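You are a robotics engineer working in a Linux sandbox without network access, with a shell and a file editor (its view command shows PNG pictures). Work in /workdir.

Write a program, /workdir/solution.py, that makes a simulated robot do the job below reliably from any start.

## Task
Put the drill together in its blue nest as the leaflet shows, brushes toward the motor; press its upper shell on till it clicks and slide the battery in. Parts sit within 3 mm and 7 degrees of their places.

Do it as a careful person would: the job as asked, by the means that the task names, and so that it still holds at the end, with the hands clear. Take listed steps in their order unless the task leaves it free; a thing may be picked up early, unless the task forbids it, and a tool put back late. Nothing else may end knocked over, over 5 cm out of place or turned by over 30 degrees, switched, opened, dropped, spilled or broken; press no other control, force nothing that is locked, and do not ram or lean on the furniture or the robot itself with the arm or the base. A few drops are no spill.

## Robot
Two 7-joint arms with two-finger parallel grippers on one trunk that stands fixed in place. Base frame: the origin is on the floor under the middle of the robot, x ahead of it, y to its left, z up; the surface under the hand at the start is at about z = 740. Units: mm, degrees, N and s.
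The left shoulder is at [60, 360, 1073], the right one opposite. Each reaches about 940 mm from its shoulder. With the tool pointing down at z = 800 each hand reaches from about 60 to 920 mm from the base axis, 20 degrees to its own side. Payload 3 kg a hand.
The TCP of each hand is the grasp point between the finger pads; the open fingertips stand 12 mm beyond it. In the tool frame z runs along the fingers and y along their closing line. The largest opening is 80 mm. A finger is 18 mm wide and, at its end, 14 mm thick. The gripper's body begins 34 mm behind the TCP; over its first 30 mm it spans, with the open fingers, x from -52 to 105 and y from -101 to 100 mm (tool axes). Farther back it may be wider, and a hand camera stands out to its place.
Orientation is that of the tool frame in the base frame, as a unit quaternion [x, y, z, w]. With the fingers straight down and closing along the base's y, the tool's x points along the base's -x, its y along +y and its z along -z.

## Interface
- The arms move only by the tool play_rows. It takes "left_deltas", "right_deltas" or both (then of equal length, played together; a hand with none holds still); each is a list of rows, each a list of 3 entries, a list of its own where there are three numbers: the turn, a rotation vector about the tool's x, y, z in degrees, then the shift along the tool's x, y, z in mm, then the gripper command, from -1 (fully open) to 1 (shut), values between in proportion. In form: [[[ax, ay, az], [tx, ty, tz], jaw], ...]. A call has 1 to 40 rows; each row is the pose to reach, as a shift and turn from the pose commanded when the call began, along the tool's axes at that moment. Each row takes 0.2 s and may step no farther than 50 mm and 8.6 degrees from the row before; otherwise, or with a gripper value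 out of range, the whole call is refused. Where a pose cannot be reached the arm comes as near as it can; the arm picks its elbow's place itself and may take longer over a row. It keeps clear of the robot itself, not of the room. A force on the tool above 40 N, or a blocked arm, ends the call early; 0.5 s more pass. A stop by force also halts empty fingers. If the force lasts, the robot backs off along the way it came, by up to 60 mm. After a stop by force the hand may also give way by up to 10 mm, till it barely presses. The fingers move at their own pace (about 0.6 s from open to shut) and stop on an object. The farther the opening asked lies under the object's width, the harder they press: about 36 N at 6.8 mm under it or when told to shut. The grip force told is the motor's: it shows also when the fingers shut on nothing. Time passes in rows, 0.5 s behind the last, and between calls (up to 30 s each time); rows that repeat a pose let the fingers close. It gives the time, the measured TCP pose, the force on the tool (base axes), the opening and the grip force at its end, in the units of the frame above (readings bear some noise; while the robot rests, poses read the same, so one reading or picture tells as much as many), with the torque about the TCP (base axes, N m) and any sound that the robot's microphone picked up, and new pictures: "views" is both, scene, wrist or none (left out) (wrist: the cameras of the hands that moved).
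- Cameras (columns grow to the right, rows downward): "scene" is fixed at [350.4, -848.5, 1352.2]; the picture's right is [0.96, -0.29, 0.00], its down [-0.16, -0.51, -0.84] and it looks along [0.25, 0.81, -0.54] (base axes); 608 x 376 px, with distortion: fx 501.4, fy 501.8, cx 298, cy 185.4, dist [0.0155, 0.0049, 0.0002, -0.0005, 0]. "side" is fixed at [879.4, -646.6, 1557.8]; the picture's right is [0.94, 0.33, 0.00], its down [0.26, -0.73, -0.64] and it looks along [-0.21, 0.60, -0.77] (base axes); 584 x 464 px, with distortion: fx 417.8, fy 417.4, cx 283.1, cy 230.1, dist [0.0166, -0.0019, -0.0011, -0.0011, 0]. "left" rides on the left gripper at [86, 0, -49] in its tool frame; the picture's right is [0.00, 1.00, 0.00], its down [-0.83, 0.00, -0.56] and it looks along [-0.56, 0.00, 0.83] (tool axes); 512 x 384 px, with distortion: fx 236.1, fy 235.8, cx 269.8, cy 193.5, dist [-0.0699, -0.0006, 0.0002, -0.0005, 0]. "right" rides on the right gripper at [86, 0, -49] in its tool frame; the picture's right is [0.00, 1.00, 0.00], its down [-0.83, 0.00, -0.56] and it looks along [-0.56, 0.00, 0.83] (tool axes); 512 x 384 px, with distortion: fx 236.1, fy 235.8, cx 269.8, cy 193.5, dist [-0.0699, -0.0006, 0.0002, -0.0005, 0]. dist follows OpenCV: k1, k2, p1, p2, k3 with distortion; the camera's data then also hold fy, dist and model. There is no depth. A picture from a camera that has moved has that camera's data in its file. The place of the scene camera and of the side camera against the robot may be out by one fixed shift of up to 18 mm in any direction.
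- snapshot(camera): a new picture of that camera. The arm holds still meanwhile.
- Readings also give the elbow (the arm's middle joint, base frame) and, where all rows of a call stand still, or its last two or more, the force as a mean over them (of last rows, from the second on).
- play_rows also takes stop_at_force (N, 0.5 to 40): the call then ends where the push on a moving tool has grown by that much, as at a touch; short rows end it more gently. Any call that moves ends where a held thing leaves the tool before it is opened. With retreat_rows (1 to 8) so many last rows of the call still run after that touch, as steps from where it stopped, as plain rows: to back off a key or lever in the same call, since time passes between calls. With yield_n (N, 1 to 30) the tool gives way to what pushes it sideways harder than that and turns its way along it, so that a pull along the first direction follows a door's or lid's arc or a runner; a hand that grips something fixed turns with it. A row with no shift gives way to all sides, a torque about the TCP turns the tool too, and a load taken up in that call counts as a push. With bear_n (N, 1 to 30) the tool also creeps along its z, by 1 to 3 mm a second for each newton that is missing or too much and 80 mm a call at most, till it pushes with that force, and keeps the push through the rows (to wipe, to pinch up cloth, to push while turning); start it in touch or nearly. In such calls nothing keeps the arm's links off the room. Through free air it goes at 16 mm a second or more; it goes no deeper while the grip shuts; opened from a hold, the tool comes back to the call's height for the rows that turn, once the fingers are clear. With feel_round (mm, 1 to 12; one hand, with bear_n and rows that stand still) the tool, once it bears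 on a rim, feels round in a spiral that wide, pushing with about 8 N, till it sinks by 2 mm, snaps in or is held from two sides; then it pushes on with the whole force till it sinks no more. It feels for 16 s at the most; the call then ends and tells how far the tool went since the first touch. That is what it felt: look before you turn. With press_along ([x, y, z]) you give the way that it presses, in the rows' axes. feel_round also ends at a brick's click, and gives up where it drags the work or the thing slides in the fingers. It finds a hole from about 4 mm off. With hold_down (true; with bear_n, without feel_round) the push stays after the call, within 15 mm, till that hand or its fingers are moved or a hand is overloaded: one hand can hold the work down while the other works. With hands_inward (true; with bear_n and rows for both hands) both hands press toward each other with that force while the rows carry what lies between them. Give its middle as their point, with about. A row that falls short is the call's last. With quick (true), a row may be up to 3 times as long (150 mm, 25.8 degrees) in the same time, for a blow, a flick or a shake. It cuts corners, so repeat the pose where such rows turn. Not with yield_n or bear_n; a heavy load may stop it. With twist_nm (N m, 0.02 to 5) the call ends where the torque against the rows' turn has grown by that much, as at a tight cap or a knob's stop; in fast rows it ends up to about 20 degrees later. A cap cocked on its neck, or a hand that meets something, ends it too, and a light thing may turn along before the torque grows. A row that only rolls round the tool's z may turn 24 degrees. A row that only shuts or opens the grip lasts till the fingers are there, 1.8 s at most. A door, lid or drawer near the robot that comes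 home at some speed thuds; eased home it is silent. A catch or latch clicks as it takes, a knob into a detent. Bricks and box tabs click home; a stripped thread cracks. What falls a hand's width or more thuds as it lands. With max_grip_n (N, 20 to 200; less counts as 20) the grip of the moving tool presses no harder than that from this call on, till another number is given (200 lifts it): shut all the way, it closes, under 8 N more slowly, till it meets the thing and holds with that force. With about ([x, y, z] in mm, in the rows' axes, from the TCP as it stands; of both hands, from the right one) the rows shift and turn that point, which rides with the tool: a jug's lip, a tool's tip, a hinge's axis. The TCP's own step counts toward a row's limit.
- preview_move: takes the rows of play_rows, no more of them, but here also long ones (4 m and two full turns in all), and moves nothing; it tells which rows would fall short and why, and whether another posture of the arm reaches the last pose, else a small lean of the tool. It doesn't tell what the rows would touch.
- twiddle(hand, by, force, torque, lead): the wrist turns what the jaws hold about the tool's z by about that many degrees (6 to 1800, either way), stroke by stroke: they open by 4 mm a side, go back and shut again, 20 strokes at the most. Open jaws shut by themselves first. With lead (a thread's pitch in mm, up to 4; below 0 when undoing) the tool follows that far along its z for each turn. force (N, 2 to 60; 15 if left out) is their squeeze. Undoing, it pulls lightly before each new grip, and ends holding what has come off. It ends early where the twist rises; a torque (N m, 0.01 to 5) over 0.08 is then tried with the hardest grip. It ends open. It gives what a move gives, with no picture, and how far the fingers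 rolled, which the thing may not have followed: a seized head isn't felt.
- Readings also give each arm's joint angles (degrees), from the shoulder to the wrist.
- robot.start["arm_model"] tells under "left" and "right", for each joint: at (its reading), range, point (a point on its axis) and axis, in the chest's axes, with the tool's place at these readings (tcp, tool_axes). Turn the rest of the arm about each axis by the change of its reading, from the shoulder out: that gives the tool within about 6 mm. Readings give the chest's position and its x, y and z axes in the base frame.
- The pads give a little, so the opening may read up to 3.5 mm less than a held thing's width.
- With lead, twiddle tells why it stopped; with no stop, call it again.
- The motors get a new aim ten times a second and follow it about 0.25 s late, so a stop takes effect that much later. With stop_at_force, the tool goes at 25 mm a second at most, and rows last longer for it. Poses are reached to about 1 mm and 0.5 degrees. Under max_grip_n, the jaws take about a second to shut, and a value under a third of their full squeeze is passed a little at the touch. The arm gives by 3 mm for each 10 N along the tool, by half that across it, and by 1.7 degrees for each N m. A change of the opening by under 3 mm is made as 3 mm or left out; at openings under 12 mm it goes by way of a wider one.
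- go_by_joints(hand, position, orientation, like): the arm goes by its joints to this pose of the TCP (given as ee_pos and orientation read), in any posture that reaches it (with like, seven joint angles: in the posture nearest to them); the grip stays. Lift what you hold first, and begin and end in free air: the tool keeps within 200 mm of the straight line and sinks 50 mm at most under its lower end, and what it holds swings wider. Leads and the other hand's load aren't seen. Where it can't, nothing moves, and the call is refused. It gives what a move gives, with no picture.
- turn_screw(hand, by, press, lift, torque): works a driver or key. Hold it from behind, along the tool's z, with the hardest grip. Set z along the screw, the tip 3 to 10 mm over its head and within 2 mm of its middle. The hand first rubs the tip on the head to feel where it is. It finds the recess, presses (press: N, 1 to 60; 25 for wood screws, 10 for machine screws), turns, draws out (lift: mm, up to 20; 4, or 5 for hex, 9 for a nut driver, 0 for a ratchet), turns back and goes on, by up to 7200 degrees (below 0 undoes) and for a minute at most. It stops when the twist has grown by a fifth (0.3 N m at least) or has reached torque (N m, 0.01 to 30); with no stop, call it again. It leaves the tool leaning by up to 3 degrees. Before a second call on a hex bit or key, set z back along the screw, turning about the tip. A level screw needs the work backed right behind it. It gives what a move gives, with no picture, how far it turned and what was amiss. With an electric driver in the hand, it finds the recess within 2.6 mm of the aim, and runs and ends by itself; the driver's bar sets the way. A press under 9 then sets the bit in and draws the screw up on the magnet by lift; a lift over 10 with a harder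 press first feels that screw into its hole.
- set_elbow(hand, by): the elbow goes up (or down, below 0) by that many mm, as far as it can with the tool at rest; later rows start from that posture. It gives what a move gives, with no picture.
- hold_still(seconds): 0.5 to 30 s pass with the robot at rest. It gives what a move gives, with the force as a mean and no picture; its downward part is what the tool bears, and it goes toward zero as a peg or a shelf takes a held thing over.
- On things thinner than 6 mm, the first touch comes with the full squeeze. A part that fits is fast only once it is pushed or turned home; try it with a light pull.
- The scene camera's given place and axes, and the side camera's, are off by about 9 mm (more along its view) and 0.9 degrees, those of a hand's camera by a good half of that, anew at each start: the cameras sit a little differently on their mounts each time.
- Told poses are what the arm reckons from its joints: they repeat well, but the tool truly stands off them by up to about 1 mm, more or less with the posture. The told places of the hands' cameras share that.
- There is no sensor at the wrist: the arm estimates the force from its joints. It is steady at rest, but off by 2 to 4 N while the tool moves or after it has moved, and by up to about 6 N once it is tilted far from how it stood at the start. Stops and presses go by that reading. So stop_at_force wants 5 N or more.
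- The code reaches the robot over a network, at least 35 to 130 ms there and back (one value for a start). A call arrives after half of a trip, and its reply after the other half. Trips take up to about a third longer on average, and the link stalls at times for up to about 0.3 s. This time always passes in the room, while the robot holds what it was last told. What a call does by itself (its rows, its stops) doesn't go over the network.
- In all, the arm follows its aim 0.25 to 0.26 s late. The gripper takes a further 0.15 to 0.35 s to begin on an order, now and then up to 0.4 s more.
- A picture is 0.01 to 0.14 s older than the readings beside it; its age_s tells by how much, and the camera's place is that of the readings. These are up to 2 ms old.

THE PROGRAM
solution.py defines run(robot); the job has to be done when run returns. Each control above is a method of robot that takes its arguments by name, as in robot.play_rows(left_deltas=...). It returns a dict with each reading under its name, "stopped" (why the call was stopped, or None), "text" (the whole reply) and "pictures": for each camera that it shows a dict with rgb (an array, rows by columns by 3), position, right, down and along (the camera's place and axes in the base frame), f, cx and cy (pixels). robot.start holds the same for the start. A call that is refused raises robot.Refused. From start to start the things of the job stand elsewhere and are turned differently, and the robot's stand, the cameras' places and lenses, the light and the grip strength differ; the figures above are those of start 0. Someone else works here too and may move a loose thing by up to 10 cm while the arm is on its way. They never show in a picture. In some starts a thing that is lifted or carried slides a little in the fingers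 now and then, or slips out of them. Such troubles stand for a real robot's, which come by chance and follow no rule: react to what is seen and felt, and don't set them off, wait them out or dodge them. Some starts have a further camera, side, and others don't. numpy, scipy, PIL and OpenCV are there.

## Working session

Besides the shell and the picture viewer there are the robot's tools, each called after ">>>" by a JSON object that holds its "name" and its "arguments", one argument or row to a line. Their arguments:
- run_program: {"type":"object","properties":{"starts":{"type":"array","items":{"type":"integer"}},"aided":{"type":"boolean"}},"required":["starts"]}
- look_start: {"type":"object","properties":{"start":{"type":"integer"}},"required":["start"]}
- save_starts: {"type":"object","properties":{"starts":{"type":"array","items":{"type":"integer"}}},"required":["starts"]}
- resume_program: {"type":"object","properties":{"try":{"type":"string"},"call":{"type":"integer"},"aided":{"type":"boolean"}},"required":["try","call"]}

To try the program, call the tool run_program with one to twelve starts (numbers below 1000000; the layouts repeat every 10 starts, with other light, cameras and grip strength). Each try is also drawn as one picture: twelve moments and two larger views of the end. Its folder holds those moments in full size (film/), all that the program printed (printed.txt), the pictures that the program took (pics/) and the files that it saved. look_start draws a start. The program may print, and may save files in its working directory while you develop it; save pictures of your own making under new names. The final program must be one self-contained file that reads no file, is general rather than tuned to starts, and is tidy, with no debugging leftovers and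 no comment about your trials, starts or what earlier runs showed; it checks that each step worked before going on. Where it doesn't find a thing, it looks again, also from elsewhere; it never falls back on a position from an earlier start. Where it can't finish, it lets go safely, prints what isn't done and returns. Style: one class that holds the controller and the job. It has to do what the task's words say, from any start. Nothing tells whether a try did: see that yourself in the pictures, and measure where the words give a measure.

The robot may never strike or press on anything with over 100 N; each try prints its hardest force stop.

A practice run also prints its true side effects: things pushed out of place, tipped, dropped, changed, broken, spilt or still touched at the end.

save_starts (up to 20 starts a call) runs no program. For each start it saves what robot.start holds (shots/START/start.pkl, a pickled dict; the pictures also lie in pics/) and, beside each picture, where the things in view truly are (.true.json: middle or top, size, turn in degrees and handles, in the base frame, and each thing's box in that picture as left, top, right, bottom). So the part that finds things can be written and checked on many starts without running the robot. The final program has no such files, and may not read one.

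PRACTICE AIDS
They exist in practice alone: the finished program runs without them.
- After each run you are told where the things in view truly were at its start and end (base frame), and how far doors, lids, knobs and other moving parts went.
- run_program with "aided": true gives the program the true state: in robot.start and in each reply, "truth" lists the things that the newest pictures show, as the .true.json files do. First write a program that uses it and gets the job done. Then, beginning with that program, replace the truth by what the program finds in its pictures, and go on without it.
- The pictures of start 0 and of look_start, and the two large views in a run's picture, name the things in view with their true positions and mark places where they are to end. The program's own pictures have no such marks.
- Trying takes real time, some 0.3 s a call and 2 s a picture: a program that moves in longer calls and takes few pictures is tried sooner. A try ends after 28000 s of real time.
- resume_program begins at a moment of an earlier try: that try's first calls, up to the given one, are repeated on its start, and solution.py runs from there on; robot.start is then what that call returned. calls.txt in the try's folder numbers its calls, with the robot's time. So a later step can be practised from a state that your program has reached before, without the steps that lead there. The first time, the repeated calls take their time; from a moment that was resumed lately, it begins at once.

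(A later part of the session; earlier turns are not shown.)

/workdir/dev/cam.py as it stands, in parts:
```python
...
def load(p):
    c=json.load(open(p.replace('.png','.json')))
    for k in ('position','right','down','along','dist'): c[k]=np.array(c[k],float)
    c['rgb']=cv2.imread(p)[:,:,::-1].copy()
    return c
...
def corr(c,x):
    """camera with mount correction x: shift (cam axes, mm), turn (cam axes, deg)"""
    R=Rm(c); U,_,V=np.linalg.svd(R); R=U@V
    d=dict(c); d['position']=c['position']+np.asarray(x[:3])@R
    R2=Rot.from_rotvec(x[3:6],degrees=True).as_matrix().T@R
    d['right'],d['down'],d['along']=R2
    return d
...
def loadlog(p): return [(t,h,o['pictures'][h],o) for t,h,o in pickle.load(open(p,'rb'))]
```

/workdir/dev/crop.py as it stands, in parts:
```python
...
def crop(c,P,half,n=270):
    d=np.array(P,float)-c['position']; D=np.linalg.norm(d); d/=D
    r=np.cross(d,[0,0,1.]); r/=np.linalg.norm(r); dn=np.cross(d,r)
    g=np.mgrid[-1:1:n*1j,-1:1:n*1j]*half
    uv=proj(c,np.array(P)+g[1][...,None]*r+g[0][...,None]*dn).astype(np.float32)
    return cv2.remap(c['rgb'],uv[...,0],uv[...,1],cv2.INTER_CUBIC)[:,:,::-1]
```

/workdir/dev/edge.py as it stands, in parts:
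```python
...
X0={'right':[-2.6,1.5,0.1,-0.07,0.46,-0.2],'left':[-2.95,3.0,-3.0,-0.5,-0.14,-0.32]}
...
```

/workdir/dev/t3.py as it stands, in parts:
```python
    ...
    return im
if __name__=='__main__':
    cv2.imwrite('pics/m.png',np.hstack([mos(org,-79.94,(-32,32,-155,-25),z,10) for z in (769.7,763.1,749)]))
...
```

```bash
cd /workdir; ls; ls dev runs; ls runs/008_start1 runs/008_start1/film | head -40; cat dev/cam.py dev/edge.py dev/crop.py dev/base2.py
```

```text
dev
pics
runs
shots
solution.py
start0
dev:
ba.py
base.py
base2.py
cam.py
crop.py
edge.py
leaf.py
shellcams.pkl
t1.py
t2.py
t3.py
t4.py
t5.py
t6.py

runs:
002_start3
003_start0
004_start0
005_start0
006_start2
007_start0
008_start0
008_start1
008_start2
008_start3
008_start4
008_start5
008_start6
008_start7
008_start8
008_start9
runs/008_start1:
calls.txt
film
film.png
log.pkl
pics
printed.txt
solution.py

runs/008_start1/film:
00_0s.png
01_6s.png
02_12s.png
03_19s.png
04_26s.png
05_32s.png
06_37s.png
07_43s.png
08_49s.png
09_56s.png
10_61s.png
11_61s.png
import numpy as np, cv2, json
def load(p):
    c=json.load(open(p.replace('.png','.json')))
    for k in ('position','right','down','along','dist'): c[k]=np.array(c[k],float)
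    c['rgb']=cv2.imread(p)[:,:,::-1].copy()
    return c
def K(c): return np.array([[c['f'],0,c['cx']],[0,c['fy'],c['cy']],[0,0,1]])
def Rm(c): return np.array([c['right'],c['down'],c['along']])
def ray(c,uv):
    n=cv2.undistortPoints(np.array(uv,float).reshape(-1,1,2),K(c),c['dist']).reshape(-1,2)
    d=np.c_[n,np.ones(len(n))]@Rm(c)
    return d/np.linalg.norm(d,axis=1)[:,None]
def onz(c,uv,z):
    d=ray(c,uv); t=(z-c['position'][2])/d[:,2]
    return c['position']+d*t[:,None]
def proj(c,P):
    P=np.asarray(P,float); q=(P.reshape(-1,3)-c['position'])@Rm(c).T
    x=q[:,0]/q[:,2]; y=q[:,1]/q[:,2]; k1,k2,p1,p2,k3=c['dist']; r=x*x+y*y
    s=1+k1*r+k2*r*r+k3*r**3
    u=x*s+2*p1*x*y+p2*(r+2*x*x); v=y*s+p1*(r+2*y*y)+2*p2*x*y
    return np.stack([u*c['f']+c['cx'],v*c['fy']+c['cy']],-1).reshape(P.shape[:-1]+(2,))
def tri(obs):
    A=np.zeros((3,3));b=np.zeros(3)
    for c,uv in obs:
        d=ray(c,[uv])[0]; M=np.eye(3)-np.outer(d,d); A+=M; b+=M@c['position']
    return np.linalg.solve(A,b)
from scipy.spatial.transform import Rotation as Rot
import pickle
def corr(c,x):
    """camera with mount correction x: shift (cam axes, mm), turn (cam axes, deg)"""
    R=Rm(c); U,_,V=np.linalg.svd(R); R=U@V
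    d=dict(c); d['position']=c['position']+np.asarray(x[:3])@R
    R2=Rot.from_rotvec(x[3:6],degrees=True).as_matrix().T@R
    d['right'],d['down'],d['along']=R2
    return d
def ortho(c,x0,x1,y0,y1,z,s,interp=cv2.INTER_CUBIC):
    """top view: picture right = -y, picture up = +x"""
    X,Y=np.meshgrid(np.arange(x1,x0,-1/s),np.arange(y1,y0,-1/s),indexing='ij')
    P=np.stack([X,Y,np.full_like(X,z)],-1)
    uv=proj(c,P).astype(np.float32)
    q=(P-c['position'])@Rm(c).T
    bad=(q[...,2]<=1)|(np.hypot(q[...,0],q[...,1])>1.9*q[...,2])
    uv[bad]=-10
    return cv2.remap(c['rgb'],uv[...,0],uv[...,1],interp),uv
def loadlog(p): return [(t,h,o['pictures'][h],o) for t,h,o in pickle.load(open(p,'rb'))]
import sys; sys.path.insert(0,'dev')
from cam import *
from scipy.optimize import least_squares
np.set_printoptions(suppress=True,linewidth=160,precision=2)
def samp(im,uv):
    uv=uv.astype(np.float32)
    from scipy.ndimage import map_coordinates
    return np.stack([map_coordinates(im[...,k],[uv[...,1],uv[...,0]],order=1,mode='nearest') for k in range(3)],-1)
def fmask(uv):
    u,v=uv[...,0],uv[...,1]
    return (u>4)&(u<507)&(v>4)&(v<350)&~((v>258)&(u<195))&~((v>258)&(u>355))
def segs(S,step=2.,trim=1.):
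    """S: (n,2,3) -> index, fraction"""
    I=[];T=[]
    for i,(a,b) in enumerate(S):
        l=np.linalg.norm(b-a); n=max(1,int((l-2*trim)/step))
        t=(trim+(np.arange(n)+.5)/n*(l-2*trim))/l
        I+=[i]*n;T+=list(t)
    return np.array(I),np.array(T)
def search(c,P,Tn,R,colour=None):
    """P points, Tn tangents; returns found uv, normal, strength"""
    if 'fl' not in c: c['fl']=c['rgb'].astype(np.float32)
    uv=proj(c,P); t=proj(c,P+Tn*.5)-uv; t/=np.linalg.norm(t,axis=1)[:,None]+1e-9
    n=np.c_[t[:,1],-t[:,0]]
    s=np.arange(-R-2,R+2.01,.5)
    g=sum(samp(c['fl'],(uv+k*t)[:,None]+n[:,None]*s[None,:,None]) for k in(-1,0,1))/3
    d=g[:,2:]-g[:,:-2]; s=s[1:-1]
    m=np.linalg.norm(d,axis=2) if colour is None else np.maximum((d*colour[:,None]).sum(2),0)
    w=m*np.exp(-.5*(s/(R*1.2))**2); w[:,:3]=0;w[:,-3:]=0
    k=w.argmax(1); idx=np.clip(k[:,None]+np.arange(-3,4),0,len(s)-1)
    mm=np.take_along_axis(m,idx,1); pk=mm.max(1); mm=np.maximum(mm-.4*pk[:,None],0)
    off=(mm*s[idx]).sum(1)/(mm.sum(1)+1e-9)
    front=((P-c['position'])@c['along'])>.45*np.linalg.norm(P-c['position'],axis=1)
    return uv+n*off[:,None],n,pk*fmask(uv)*front
def rect(x0,x1,y0,y1,z):
    p=np.array([[x0,y0,z],[x1,y0,z],[x1,y1,z],[x0,y1,z]],float)
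    return np.stack([p,np.roll(p,-1,0)],1)
def gn(res,x,prior=None,c=.4,it=6,eps=1e-3,ret=False):
    x=np.array(x,float)
    for _ in range(it):
        r=res(x); J=np.stack([(res(x+eps*e)-r)/eps for e in np.eye(len(x))],1)
        for k in range(4):
            rr=r if k==0 else r+J@d
            w=1/(1+(rr/c)**2); H=(J.T*w)@J; g=(J.T*w)@r
            if prior is not None: H=H+np.diag(prior[1]**2); g=g+prior[1]**2*(x-prior[0])
            d=-np.linalg.solve(H+1e-9*np.eye(len(x)),g)
        x=x+d
        if abs(d).max()<.005: break
    return (x,np.sqrt(np.diag(np.linalg.inv(H)))) if ret else x
X0={'right':[-2.6,1.5,0.1,-0.07,0.46,-0.2],'left':[-2.95,3.0,-3.0,-0.5,-0.14,-0.32]}
def top(c,org,yaw,u0,u1,v0,v1,z,s,grid=10,gain=1.,gam=1.):
    U,V=np.meshgrid(np.arange(u0,u1,1/s),np.arange(v1,v0,-1/s))
    a=np.radians(yaw)
    P=np.stack([org[0]+U*np.cos(a)-V*np.sin(a),org[1]+U*np.sin(a)+V*np.cos(a),np.full_like(U,z)],-1)
    uv=proj(c,P).astype(np.float32)
    im=cv2.remap(c['rgb'],uv[...,0],uv[...,1],cv2.INTER_CUBIC)[:,:,::-1]
    im=np.clip(255*(im*gain/255.)**gam,0,255).astype(np.uint8).copy()
    if grid:
        for u in range(int(np.ceil(u0/grid))*grid,int(u1)+1,grid):
            cv2.putText(im,str(u),(int((u-u0)*s)-8,12),0,.4,(0,255,255),1)
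            for v in range(int(np.ceil(v0/grid))*grid,int(v1)+1,grid):
                cv2.drawMarker(im,(int(round((u-u0)*s)),int(round((v1-v)*s))),(0,255,0),cv2.MARKER_CROSS,7,1)
                cv2.putText(im,str(v),(0,int((v1-v)*s)+4),0,.4,(0,255,255),1)
    return im
from edge import *
def crop(c,P,half,n=270):
    d=np.array(P,float)-c['position']; D=np.linalg.norm(d); d/=D
    r=np.cross(d,[0,0,1.]); r/=np.linalg.norm(r); dn=np.cross(d,r)
    g=np.mgrid[-1:1:n*1j,-1:1:n*1j]*half
    uv=proj(c,np.array(P)+g[1][...,None]*r+g[0][...,None]*dn).astype(np.float32)
    return cv2.remap(c['rgb'],uv[...,0],uv[...,1],cv2.INTER_CUBIC)[:,:,::-1]
import numpy as np, cv2, pickle, time
from scipy.spatial.transform import Rotation as Rot
DOWN=np.diag([-1.,1.,-1.])
def tool(s):
    T=np.eye(4); T[:3,:3]=Rot.from_euler('ZY',s[3:5],degrees=True).as_matrix()@DOWN; T[:3,3]=s[:3]; return T
class B:
    def __init__(s,robot):
        s.r=robot; s.last=robot.start; s.jaw={'left':-1,'right':-1}; s.log=[]
        s.st={h:np.r_[robot.start[h+'_ee_pos'],0,0] for h in s.jaw}; s.aim={h:s.pose(h) for h in s.jaw}
    def pose(s,h):
        T=np.eye(4); T[:3,3]=s.last[h+'_ee_pos']; T[:3,:3]=Rot.from_quat(s.last[h+'_orientation']).as_matrix(); return T
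    def move(s,h,st,jaw=None,step=45,astep=8,hold=1,**kw):
        st=np.array(st,float); d=st-s.st[h]
        if jaw is not None: s.jaw[h]=jaw
        n=int(max(1,np.ceil(np.linalg.norm(d[:3])/step),np.ceil(np.linalg.norm(d[3:])/astep)))
        path=[tool(s.st[h]+d*i/n) for i in range(1,n+1)]; path+=[path[-1]]*hold
        for k in range(0,len(path),40):
            rows=[]
            for T in path[k:k+40]:
                D=np.linalg.inv(s.aim[h])@T
                rows.append([Rot.from_matrix(D[:3,:3]).as_rotvec(degrees=True).tolist(),D[:3,3].tolist(),s.jaw[h]])
            s.last=s.r.play_rows(**{h+'_deltas':rows},**kw); s.aim[h]=T
        s.st[h]=st; M=s.pose(h); e=M[:3,3]-T[:3,3]; a=Rot.from_matrix(M[:3,:3]@T[:3,:3].T).as_rotvec(degrees=True)
        if abs(e).max()>1.5 or abs(a).max()>.6 or s.last['stopped']:
            print(h,'to',np.round(st,1),'err',np.round(e,1),np.round(a,2),s.last['stopped'],'t',s.last['time']); s.aim[h]=M; s.st[h][:3]=M[:3,3]
        return s.last
    def shot(s,h,tag):
        o=s.r.snapshot(camera=h); o['state']={k:v for k,v in s.last.items() if k not in('pictures','truth')}
        s.log.append((tag,h,o)); return o
    def save(s,n='log.pkl'): pickle.dump(s.log,open(n,'wb'))
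```

```bash
cd /workdir; cat solution.py | tail -60; cat runs/008_start1/printed.txt | tail -30; cat dev/t2.py dev/t4.py
```

```text
import numpy as np, cv2, pickle, time
from scipy.spatial.transform import Rotation as Rot
DOWN=np.diag([-1.,1.,-1.])
def tool(s):
    T=np.eye(4); T[:3,:3]=Rot.from_euler('ZY',s[3:5],degrees=True).as_matrix()@DOWN; T[:3,3]=s[:3]; return T
class B:
    def __init__(s,robot):
        s.r=robot; s.last=robot.start; s.jaw={'left':-1,'right':-1}; s.log=[]
        s.st={h:np.r_[robot.start[h+'_ee_pos'],0,0] for h in s.jaw}; s.aim={h:s.pose(h) for h in s.jaw}
    def pose(s,h):
        T=np.eye(4); T[:3,3]=s.last[h+'_ee_pos']; T[:3,:3]=Rot.from_quat(s.last[h+'_orientation']).as_matrix(); return T
    def move(s,h,st,jaw=None,step=45,astep=8,hold=1,**kw):
        st=np.array(st,float); d=st-s.st[h]
        if jaw is not None: s.jaw[h]=jaw
        n=int(max(1,np.ceil(np.linalg.norm(d[:3])/step),np.ceil(np.linalg.norm(d[3:])/astep)))
        path=[tool(s.st[h]+d*i/n) for i in range(1,n+1)]; path+=[path[-1]]*hold
        for k in range(0,len(path),40):
            rows=[]
            for T in path[k:k+40]:
                D=np.linalg.inv(s.aim[h])@T
                rows.append([Rot.from_matrix(D[:3,:3]).as_rotvec(degrees=True).tolist(),D[:3,3].tolist(),s.jaw[h]])
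            s.last=s.r.play_rows(**{h+'_deltas':rows},**kw); s.aim[h]=T
        s.st[h]=st; M=s.pose(h); e=M[:3,3]-T[:3,3]; a=Rot.from_matrix(M[:3,:3]@T[:3,:3].T).as_rotvec(degrees=True)
        if abs(e).max()>1.5 or abs(a).max()>.6 or s.last['stopped']:
            print(h,'to',np.round(st,1),'err',np.round(e,1),np.round(a,2),s.last['stopped'],'t',s.last['time']); s.aim[h]=M; s.st[h][:3]=M[:3,3]
        return s.last
    def shot(s,h,tag):
        o=s.r.snapshot(camera=h); o['state']={k:v for k,v in s.last.items() if k not in('pictures','truth')}
        s.log.append((tag,h,o)); return o
    def save(s,n='log.pkl'): pickle.dump(s.log,open(n,'wb'))
def run(robot):
    b=B(robot)
    c=[t for t in robot.start['truth'] if t['name'].startswith('lower')][0]['centre']
    b.move('left',[400,480,1000,0,0])
    for h,sg,ys in (('right',1,(-360,-120)),('left',-1,(310,100))):
        for x,y in [(436,ys[0]),(611,ys[0]),(786,ys[0]),(786,ys[1]),(611,ys[1]),(436,ys[1])]:
            b.move(h,[x,y,890,0,0]); b.shot(h,'over')
        for yaw,z,jaw in ((-60,850,-1),(20,840,.5),(110,850,-1),(200,840,.5)):
            b.move(h,[c[0]-20,c[1]+20,z,sg*yaw,0],jaw=jaw,hold=2); b.shot(h,'calib')
        b.move(h,[400,-480*sg,1000,0,0],jaw=-1)
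    b.save()
left to [ 400.  480. 1000.    0.    0.] err [ 20.8 -30.3  11.9] [ 0.46 -0.46 -1.38] stopped in row 8 (left hand): the force on the tool passed its limit at 51 N (the readings are from after the stop); the commanded pose is now the measured one t 2.2
left to [786. 100. 890.   0.   0.] err [1.5 0.3 3.1] [-0.46  0.23  0.34] None t 39.4
left to [436. 100. 890.   0.   0.] err [ 0.2  1.7 -1.5] [-0.11 -0.23 -0.11] None t 42.8
left to [ 400.  480. 1000.    0.    0.] err [ 13.4 -31.4  -7.3] [ 0.    0.23 -9.98] stopped in row 26 (left hand): the force on the tool passed its limit at 40 N (the readings are from after the stop); the commanded pose is now the measured one t 61.2
from edge import *
L=loadlog('runs/005_start0/log.pkl')
def model(g):
    return np.concatenate([rect(*g[:4],746),rect(*g[4:8],g[8]),rect(*g[9:13],g[13])])
g0=np.array([510,740,-170,60, 550,574.5,-41,43,746.2, 686,710,28,44,751])
X0={'right':[-2.39,1.02,.54,-.1,.47,-.28],'left':[-2.93,2.5,-2.26,-.5,-.15,-.3]}
for h in X0:
    ids=[i for i,(t,hh,c,o) in enumerate(L) if hh==h and t in('calib','x','shell') and c['position'][2]>840 and np.hypot(*(c['position'][:2]+c['along'][:2]*150-[620,-50]))<170]
    cs=[L[i][2] for i in ids]; print(h,ids)
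    I,T=segs(model(g0),4,3)
    pts=lambda S:S[I,0]+(S[I,1]-S[I,0])*T[:,None]
    for free,intr in ((0,0),(0,1),(1,1)):
        x=np.r_[X0[h],g0,np.zeros(5),np.zeros(3*len(cs)*free)]
        def cams(x):
            out=[]
            for i,c in enumerate(cs):
                c=corr(c,x); c['cx']+=x[20];c['cy']+=x[21];c['f']+=x[22];c['fy']+=x[22];c['dist']=c['dist']+[x[23]*.01,0,0,0,0]
                if free: c['position']=c['position']+x[25+3*i:28+3*i]
                out.append(c)
            return out
        pw=np.r_[np.full(6,.05),np.full(14,.05),np.full(5,.05 if intr else 100),np.full(len(x)-25,.5)]; x00=x.copy()
        for R in (5,3,2):
            S=model(x[6:20]); Tn=(S[I,1]-S[I,0]); Tn/=np.linalg.norm(Tn,axis=1)[:,None]
            A=[]
            for c in cams(x):
                P=pts(S); out=np.c_[Tn[:,1],-Tn[:,0],0*Tn[:,0]]
                col=np.where((I<4)[:,None],-1,1)*np.array([.7,.57,.43])
                q,n,k=search(c,P,Tn,R); ok=k>20
                ok&=~((I<4)&(((c['position']-P)*out).sum(1)>0))&~((I>=8)&(((c['position']-P)*out).sum(1)>0))
                ok&=~((I<4)&(((P[:,0]>630)&(P[:,1]<5))|((abs(P[:,0]-625)>105)&(abs(P[:,1]+55)>105))))
                A.append((q[ok],n[ok],ok))
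            def res(x):
                P=pts(model(x[6:20]))
                return np.concatenate([((proj(c,P[ok])-q)*n).sum(1)+x[24] for c,(q,n,ok) in zip(cams(x),A)])
            x,sd=gn(res,x,(x00,pw),c=.25,it=3,ret=True)
        print(x[:6],x[6:20],x[20:25],np.median(abs(res(x)))); print('  sd',sd[:25]*.2)
        if free: print(x[25:].reshape(-1,3).T)
from edge import *
L=loadlog('runs/005_start0/log.pkl')
cs=[corr(l[2],X0[l[1]]) for l in L[7:31]]
def rot(a): a=np.radians(a); return np.array([[np.cos(a),-np.sin(a),0],[np.sin(a),np.cos(a),0],[0,0,1]])
G=dict(X=698.4,Y=-83.7,yaw=-90,z=770,hw=27.6,hl=70.5,t=2.7,ang=10,u0=4,gw=25,
 bu=39.5,bv=14.5,bw=8,bh=7.6,bz=765.5,fu=61.5,fw=5.6,fh=17,fz=766,
 tb=-60.5,tw=15,th=15,tz=763.5,cw=8.7,cz=763.5,gb=-92.5,mb=-104.8,eb=-117.3,gw2=15,gz=763.5,
 rz=758.5,lz=758.5,yz=758.5,kz=758.5,sz=758,r1=-20.5,r2=-2.5,r3=23.3,rw=1.5,ribz=770,bayz=752,baye=-148.5)
N=list(G)
def model(x):
    g=type('g',(),dict(zip(N,x))); S=[];H=[]
    # bright side lies to the left of a->b
    def line(T,a,b,z): T.append([[*a,z],[*b,z]])
    def rc(T,u0,u1,v0,v1,z): T+=list(rect(u0,u1,v0,v1,z))
    z=g.z
    line(S,(62,g.hw),(-30,g.hw),z); line(S,(-16,g.hw-g.t),(62,g.hw-g.t),z)
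    line(S,(g.hl,-20),(g.hl,20),z); line(S,(g.hl-g.t,20),(g.hl-g.t,-20),z)
    line(S,(40,-g.hw),(62,-g.hw),z); line(S,(62,g.t-g.hw),(40,g.t-g.hw),z)
    line(S,(-41,-g.hw),(-23,-g.hw),z); line(S,(-23,g.t-g.hw),(-41,g.t-g.hw),z)
    line(S,(-52,g.hw),(-62,g.hw),z); line(S,(-g.hl,21),(-g.hl,17),z); line(S,(-g.hl,-17),(-g.hl,-21),z)
    line(H,(-g.gw,-67),(-g.gw,-142),z); line(H,(g.t-g.gw,-142),(g.t-g.gw,-67),z)
    line(H,(g.gw,-125),(g.gw,-40),z); line(H,(g.gw-g.t,-40),(g.gw-g.t,-125),z)
    for s in(1,-1): rc(S,g.bu-g.bw,g.bu+g.bw,s*g.bv-g.bh,s*g.bv+g.bh,g.bz)
    rc(S,g.fu-g.fw,g.fu+g.fw,-g.fh,g.fh,g.fz)
    line(H,(g.tw,g.tb+g.th),(-g.tw,g.tb+g.th),g.tz); line(H,(-g.tw,g.tb+g.th),(-g.tw,g.tb-g.th),g.tz); line(H,(g.tw,g.tb-g.th),(g.tw,g.tb+g.th),g.tz)
    line(H,(-g.tw,g.tb-g.th),(-9,g.tb-g.th),g.tz); line(H,(9,g.tb-g.th),(g.tw,g.tb-g.th),g.tz)
    line(H,(-g.cw,-77),(-g.cw,-91),g.cz); line(H,(g.cw,-91),(g.cw,-77),g.cz)
    line(H,(g.gw2,g.gb),(9,g.gb),g.gz); line(H,(-9,g.gb),(-g.gw2,g.gb),g.gz)
    line(H,(-g.gw2,g.gb),(-g.gw2,g.eb),g.gz); line(H,(g.gw2,g.eb),(g.gw2,g.gb),g.gz); line(H,(-g.gw2,g.eb),(g.gw2,g.eb),g.gz)
    line(S,(-35,g.hw),(-46,g.hw),g.rz); line(S,(-55,-g.hw),(-45,-g.hw),g.lz)
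    line(H,(-g.gw,-34),(-g.gw,-41),g.yz); line(H,(-g.gw,-54),(-g.gw,-63),g.sz); line(H,(g.gw,-141),(g.gw,-129),g.kz)
    line(H,(-14,g.baye),(14,g.baye),g.bayz)
    for r in (g.r1,g.r2,g.r3): rc(S,r-g.rw,r+g.rw,-24.5,-21,g.ribz)
    H=np.array(H)@rot(g.ang).T+[g.u0,0,0]
    return np.concatenate([np.array(S),H])@rot(g.yaw).T+[g.X,g.Y,0]
g0=np.array(list(G.values()),float); n=len(g0)
I,T=segs(model(g0),1.5,.6)
pts=lambda S:S[I,0]+(S[I,1]-S[I,0])*T[:,None]
x=np.r_[g0,np.zeros(3*len(cs))]; x00=x.copy(); pw=np.r_[np.full(n,.1),np.full(3*len(cs),1.)]
def cams(x): return [dict(c,position=c['position']+x[n+3*i:n+3*i+3]) for i,c in enumerate(cs)]
for R in (4,3,2,2,1.5):
    S=model(x[:n]); Tn=(S[I,1]-S[I,0]); Tn/=np.linalg.norm(Tn,axis=1)[:,None]; P=pts(S); A=[]
    for c in cams(x):
        q,nn,k=search(c,P,Tn,R,np.tile([.6,.45,.65],(len(P),1))); ok=(k>10)&(np.linalg.norm(P-c['position'],axis=1)<125)
        A.append((q[ok],nn[ok],ok))
    def res(x):
        P=pts(model(x[:n]))
        return np.concatenate([((proj(c,P[ok])-q)*nn).sum(1) for c,(q,nn,ok) in zip(cams(x),A)])
    x,sd=gn(res,x,(x00,pw),c=.5,it=2,ret=True)
    print(len(res(x)),np.median(abs(res(x))))
print(', '.join(f'{a}={b:.2f}({s*.4:.2f})' for a,b,s in zip(N,x,sd))); print(x[n:].reshape(-1,3).T)
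pickle.dump(cams(x),open('dev/shellcams.pkl','wb'))
ims=[]
for c in [cams(x)[i] for i in (7,13,16,21)]:
    im=cv2.resize(c['rgb'][:260,60:480,::-1],None,fx=2.3,fy=2.3,interpolation=cv2.INTER_CUBIC); im=cv2.convertScaleAbs(im,alpha=1.5)
    for a in proj(c,pts(model(x[:n]))): cv2.circle(im,tuple(np.int32(np.clip((a-[60,0]+.5)*2.3,-9999,9999))),1,(0,255,0),-1)
    ims.append(im)
cv2.imwrite('pics/m.png',np.vstack([np.hstack(ims[:2]),np.hstack(ims[2:])]))
```

View /workdir/runs/008_start1/film.png

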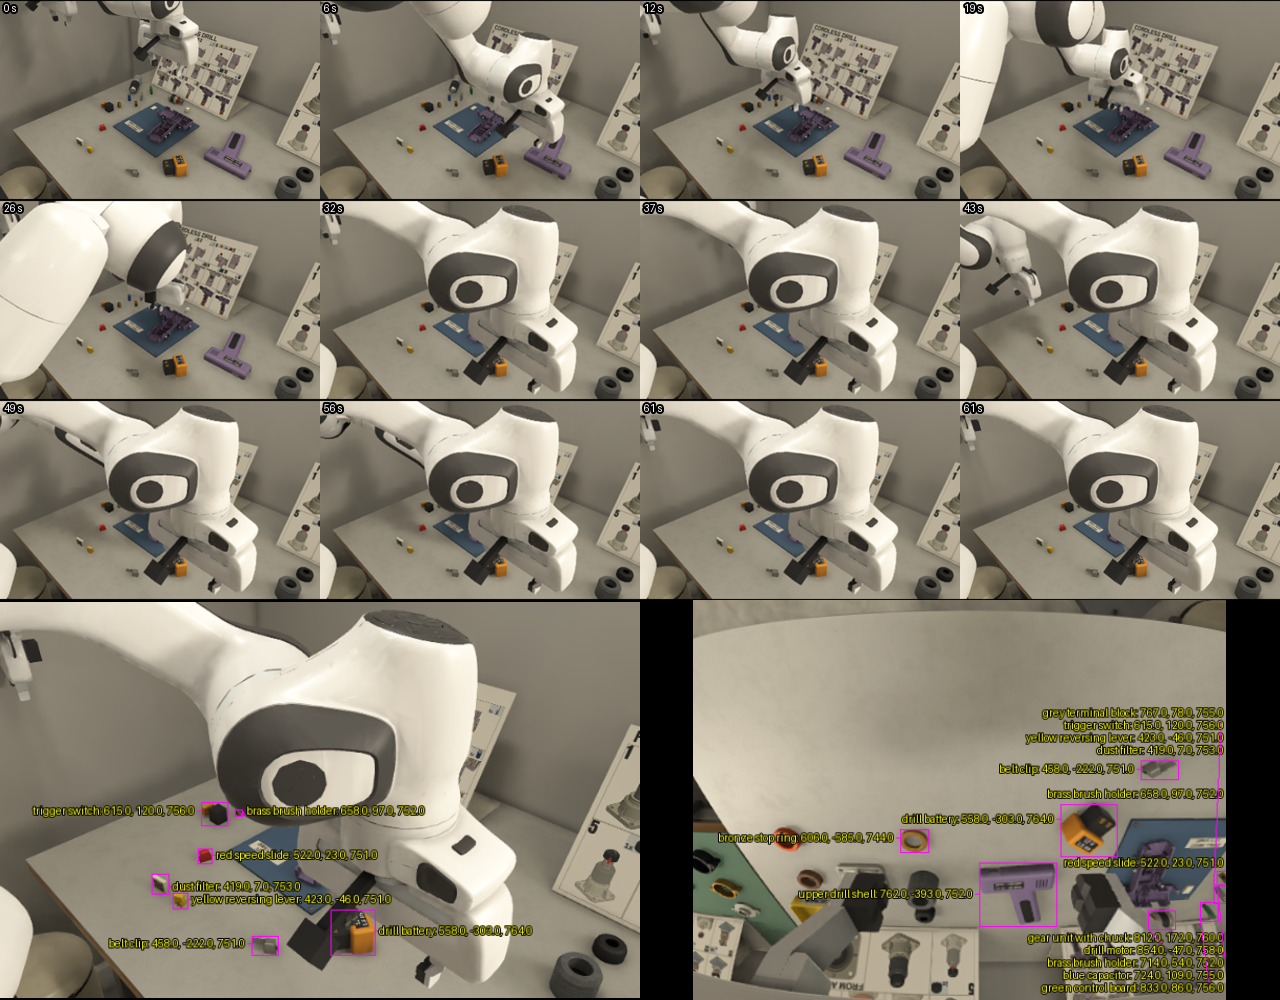

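View /workdir/start0/pics/000_scene.png

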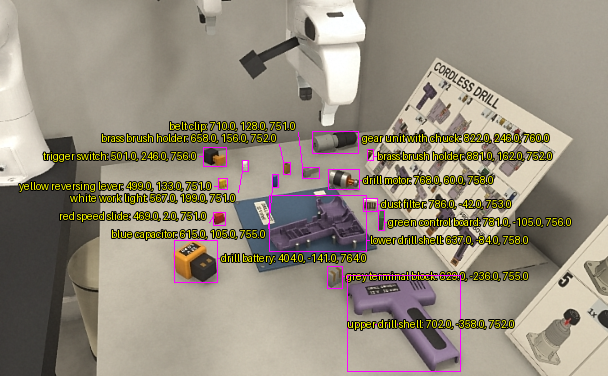

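```bash
cd /workdir; cat > dev/t7.py <<'E'
from crop import *
for r in ('runs/005_start0','runs/006_start2'):
    L=loadlog(r+'/log.pkl')
    import itertools
    print(r,[(k,len(list(g))) for k,g in itertools.groupby([(t,h) for t,h,c,o in L])])
    print(L[-1][3].get('truth') and L[-1][3]['truth'][:2])
E
python3 dev/t7.py; cat dev/t6.py | head -30; python3 -c "
import json
for t in json.load(open('/workdir/shots/0/pics/000_scene.true.json')): print(t)" 2>&1 | head -30; ls shots/0 shots/0/pics
```

```text
runs/005_start0 [(('calib', 'right'), 7), (('shell', 'right'), 24), (('calib', 'right'), 1), (('x', 'right'), 1), (('drill battery', 'right'), 6), (('x', 'right'), 2), (('grey terminal block', 'right'), 6), (('x', 'right'), 2), (('upper drill shell', 'right'), 6), (('x', 'right'), 2), (('red speed slide', 'right'), 6), (('x', 'right'), 1), (('calib', 'left'), 7), (('x', 'left'), 1), (('yellow reversing lever', 'left'), 7), (('x', 'left'), 2), (('white work light', 'left'), 7), (('x', 'left'), 2), (('trigger switch', 'left'), 7), (('x', 'left'), 2), (('blue capacitor', 'left'), 7), (('x', 'left'), 2), (('brass brush holder', 'left'), 7), (('x', 'left'), 2), (('belt clip', 'left'), 7), (('x', 'left'), 1)]
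[{'name': 'gear unit with chuck', 'centre': [822.0, 246.0, 760.0], 'size': [124.0, 41.0, 41.0], 'yaw': -173.0, 'tilt': 0, 'foot_top_z': [740.0, 781.0]}, {'name': 'drill motor', 'centre': [768.0, 60.0, 758.0], 'size': [67.0, 36.0, 36.0], 'yaw': -46.0, 'tilt': 0, 'foot_top_z': [740.0, 776.0]}]
runs/006_start2 [(('calib', 'right'), 6), (('x', 'right'), 1), (('drill motor', 'right'), 12), (('x', 'right'), 2), (('green control board', 'right'), 12), (('x', 'right'), 2), (('drill battery', 'right'), 12), (('x', 'right'), 2), (('upper drill shell', 'right'), 12), (('x', 'right'), 1), (('calib', 'left'), 6), (('x', 'left'), 1), (('gear unit with chuck', 'left'), 12), (('x', 'left'), 2), (('belt clip', 'left'), 12), (('x', 'left'), 2), (('trigger switch', 'left'), 12), (('x', 'left'), 2), (('yellow reversing lever', 'left'), 12), (('x', 'left'), 2), (('brass brush holder', 'left'), 12), (('x', 'left'), 2), (('dust filter', 'left'), 12), (('x', 'left'), 1)]
[{'name': 'gear unit with chuck', 'centre': [567.0, 190.0, 760.0], 'size': [124.0, 41.0, 41.0], 'yaw': 142.0, 'tilt': 0, 'foot_top_z': [740.0, 781.0]}, {'name': 'drill motor', 'centre': [480.0, -23.0, 758.0], 'size': [67.0, 36.0, 36.0], 'yaw': 16.0, 'tilt': 0, 'foot_top_z': [740.0, 776.0]}]
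from edge import *
L=pickle.load(open('runs/007_start0/log.pkl','rb'))
ims=[];st=None
for t,h,o in L:
    if t=='state': st=o; continue
    if t=='fing': continue
    c=corr(o['pictures'][h],X0[h]); p=np.array(st['right_ee_pos']); R=Rot.from_quat(st['right_orientation']).as_matrix()
    # plane through the right TCP, facing the camera
    half=(135 if t=='hand' else 45); n=640; s=n/2/half; g=np.mgrid[0:n,0:n]/s-half
    zc=(70 if t=='hand' else 15)
    P=p+np.array([-1,0,0])*g[1][...,None]+np.array([0,0,1])*(zc-g[0])[...,None]
    uv=proj(c,P).astype(np.float32); im=cv2.remap(c['rgb'],uv[...,0],uv[...,1],cv2.INTER_CUBIC)[:,:,::-1].copy()
    st_=20 if t=='hand' else 5
    for a in range(-half//st_*st_+st_,half,st_):
        if a%(2*st_)==0: cv2.putText(im,str(a),(int((a+half)*s)-8,12),0,.4,(0,0,255),1)
        for z in range(-60,220,st_):
            cv2.drawMarker(im,(int((a+half)*s),int((zc-z+half)*s)),(0,255,0),cv2.MARKER_CROSS,4,1); cv2.putText(im,str(z),(0,int((zc-z+half)*s)+4),0,.4,(0,0,255),1)
    ims.append(im); print(st['right_finger_gap'])
F=[o['pictures']['right']['rgb'][:,:,::-1] for t,h,o in L if t=='fing']
f=cv2.resize(np.vstack([F[i][240:384,110:430] for i in (2,4)]),(640,640),interpolation=cv2.INTER_CUBIC)
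ims.append(f)
cv2.imwrite('pics/m.png',np.vstack([np.hstack(ims[i:i+3]) for i in (0,3,6)]))
time_s
things
shots/0:
pics
start.pkl

shots/0/pics:
000_left.json
000_left.png
000_left.true.json
000_right.json
000_right.png
000_right.true.json
000_scene.json
000_scene.png
000_scene.true.json
000_side.json
000_side.png
000_side.true.json
```

```bash
cd /workdir; cat > dev/sheet.py <<'E'
from crop import *
import sys
LL={r:loadlog(f'runs/{r}/log.pkl') for r in ('005_start0','006_start2')}
def views(name):
    out=[]
    for r,L in LL.items():
        for t,h,c,o in L:
            if t==name:
                tt=[x for x in o['truth'] if x['name']==name]
                if not tt: continue
                p=c['position']+c['along']*100
                tr=min(tt,key=lambda x:np.linalg.norm(np.array(x['centre'])-p))
                out.append((r,corr(c,X0[h]),tr))
    return out
if __name__=='__main__':
    rows=[]
    for a in sys.argv[1:]:
        name,half,ids=a.split(':'); V=views(name); ims=[]
        for i in map(int,ids.split(',')):
            r,c,tr=V[i]; d=c['position']-tr['centre']
            im=crop(c,tr['centre'],float(half),250).copy()
            cv2.putText(im,f"{i} az{(np.degrees(np.arctan2(d[1],d[0]))-tr['yaw'])%360:.0f} el{np.degrees(np.arctan2(d[2],np.hypot(*d[:2]))):.0f}",(2,12),0,.45,(0,0,255),1); ims.append(im)
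        rows.append(np.hstack(ims))
    cv2.imwrite('pics/m.png',np.vstack(rows))
E
python3 dev/sheet.py "yellow reversing lever:18:13,14,15,16,17,18" "belt clip:26:13,14,15,16,17,18" "white work light:18:0,1,2,3,4,5" "red speed slide:18:0,1,2,3,4,5" "brass brush holder:18:13,14,15,16,17,18"
```

```text
(no output)
```

View /workdir/pics/m.png

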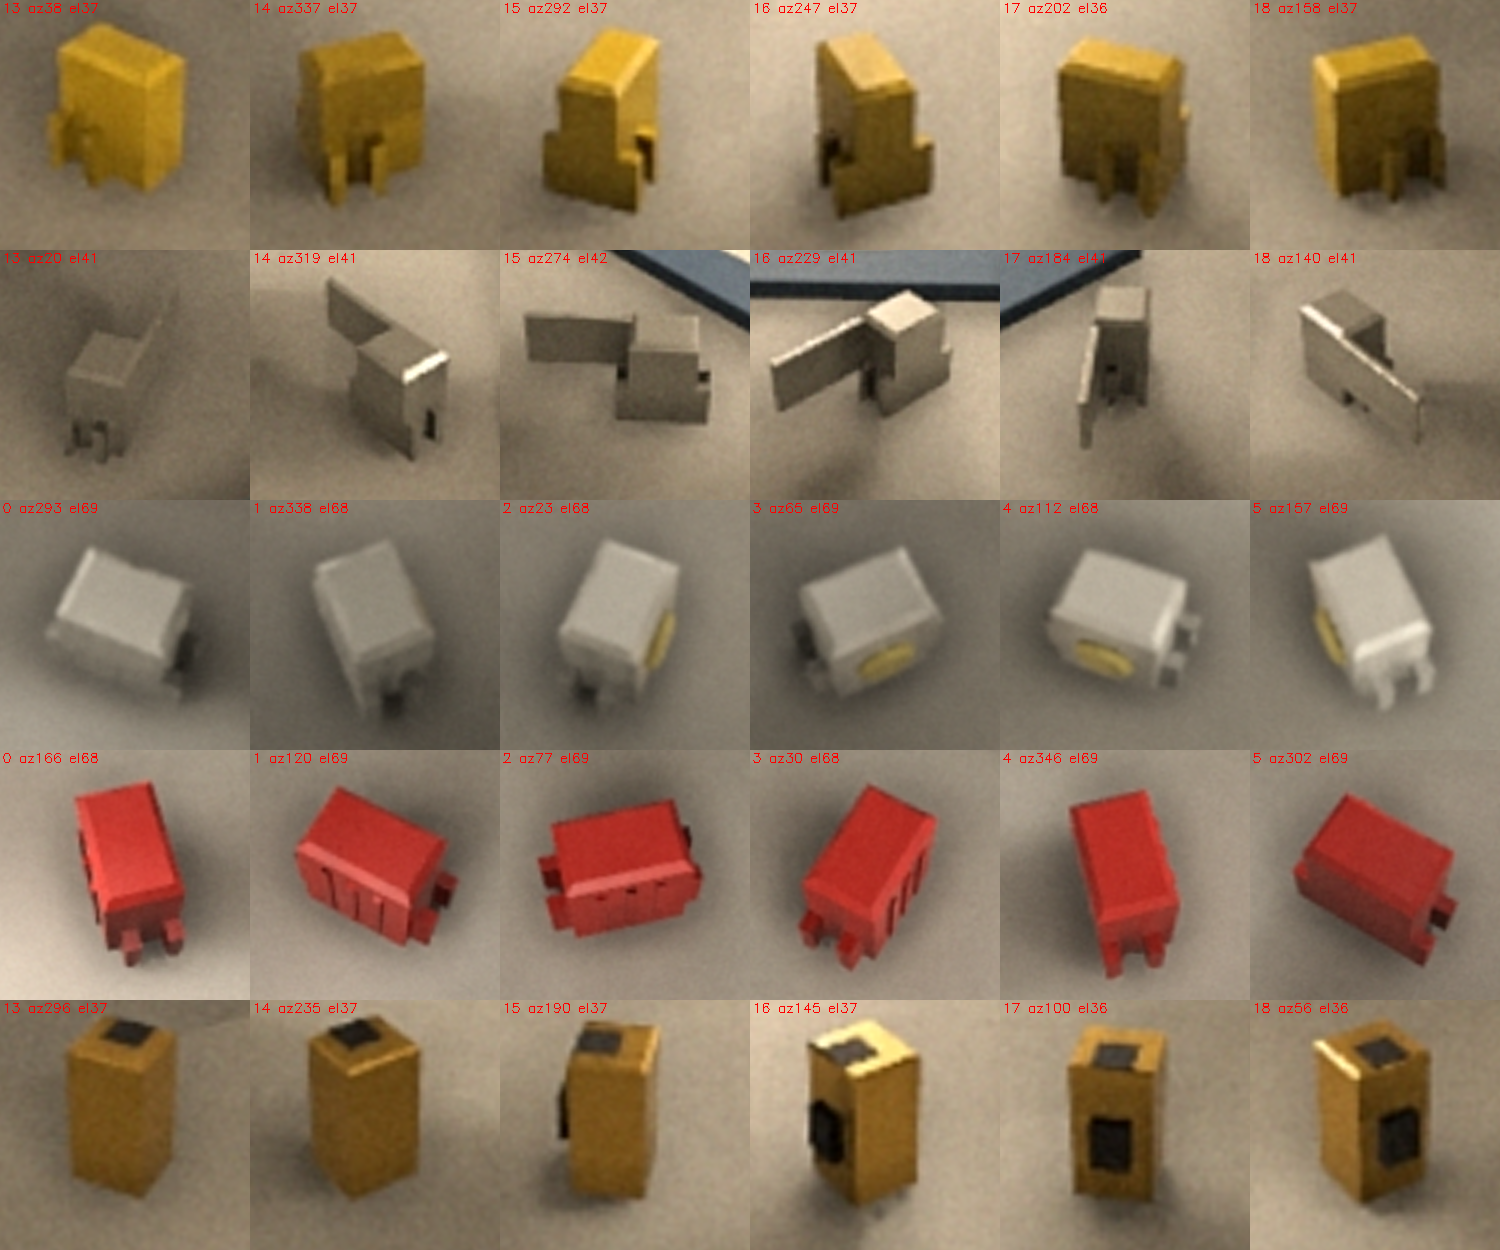

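```bash
cd /workdir; python3 dev/sheet.py "trigger switch:32:13,14,15,16,17,18" "dust filter:22:6,7,8,9,0,1" "green control board:24:6,7,8,9,0,1" "grey terminal block:24:0,1,2,3,4,5" "blue capacitor:20:0,1,2,3,4,5" "drill motor:42:6,7,8,9,10,0"; cp pics/m.png pics/m1.png;  python3 dev/sheet.py "gear unit with chuck:70:6,7,8,9,10,0" "drill battery:52:12,13,14,15,16,17" "drill battery:52:0,1,2,3,4,5"  "upper drill shell:110:12,13,14,15,16,17"
```

```text
(no output)
```

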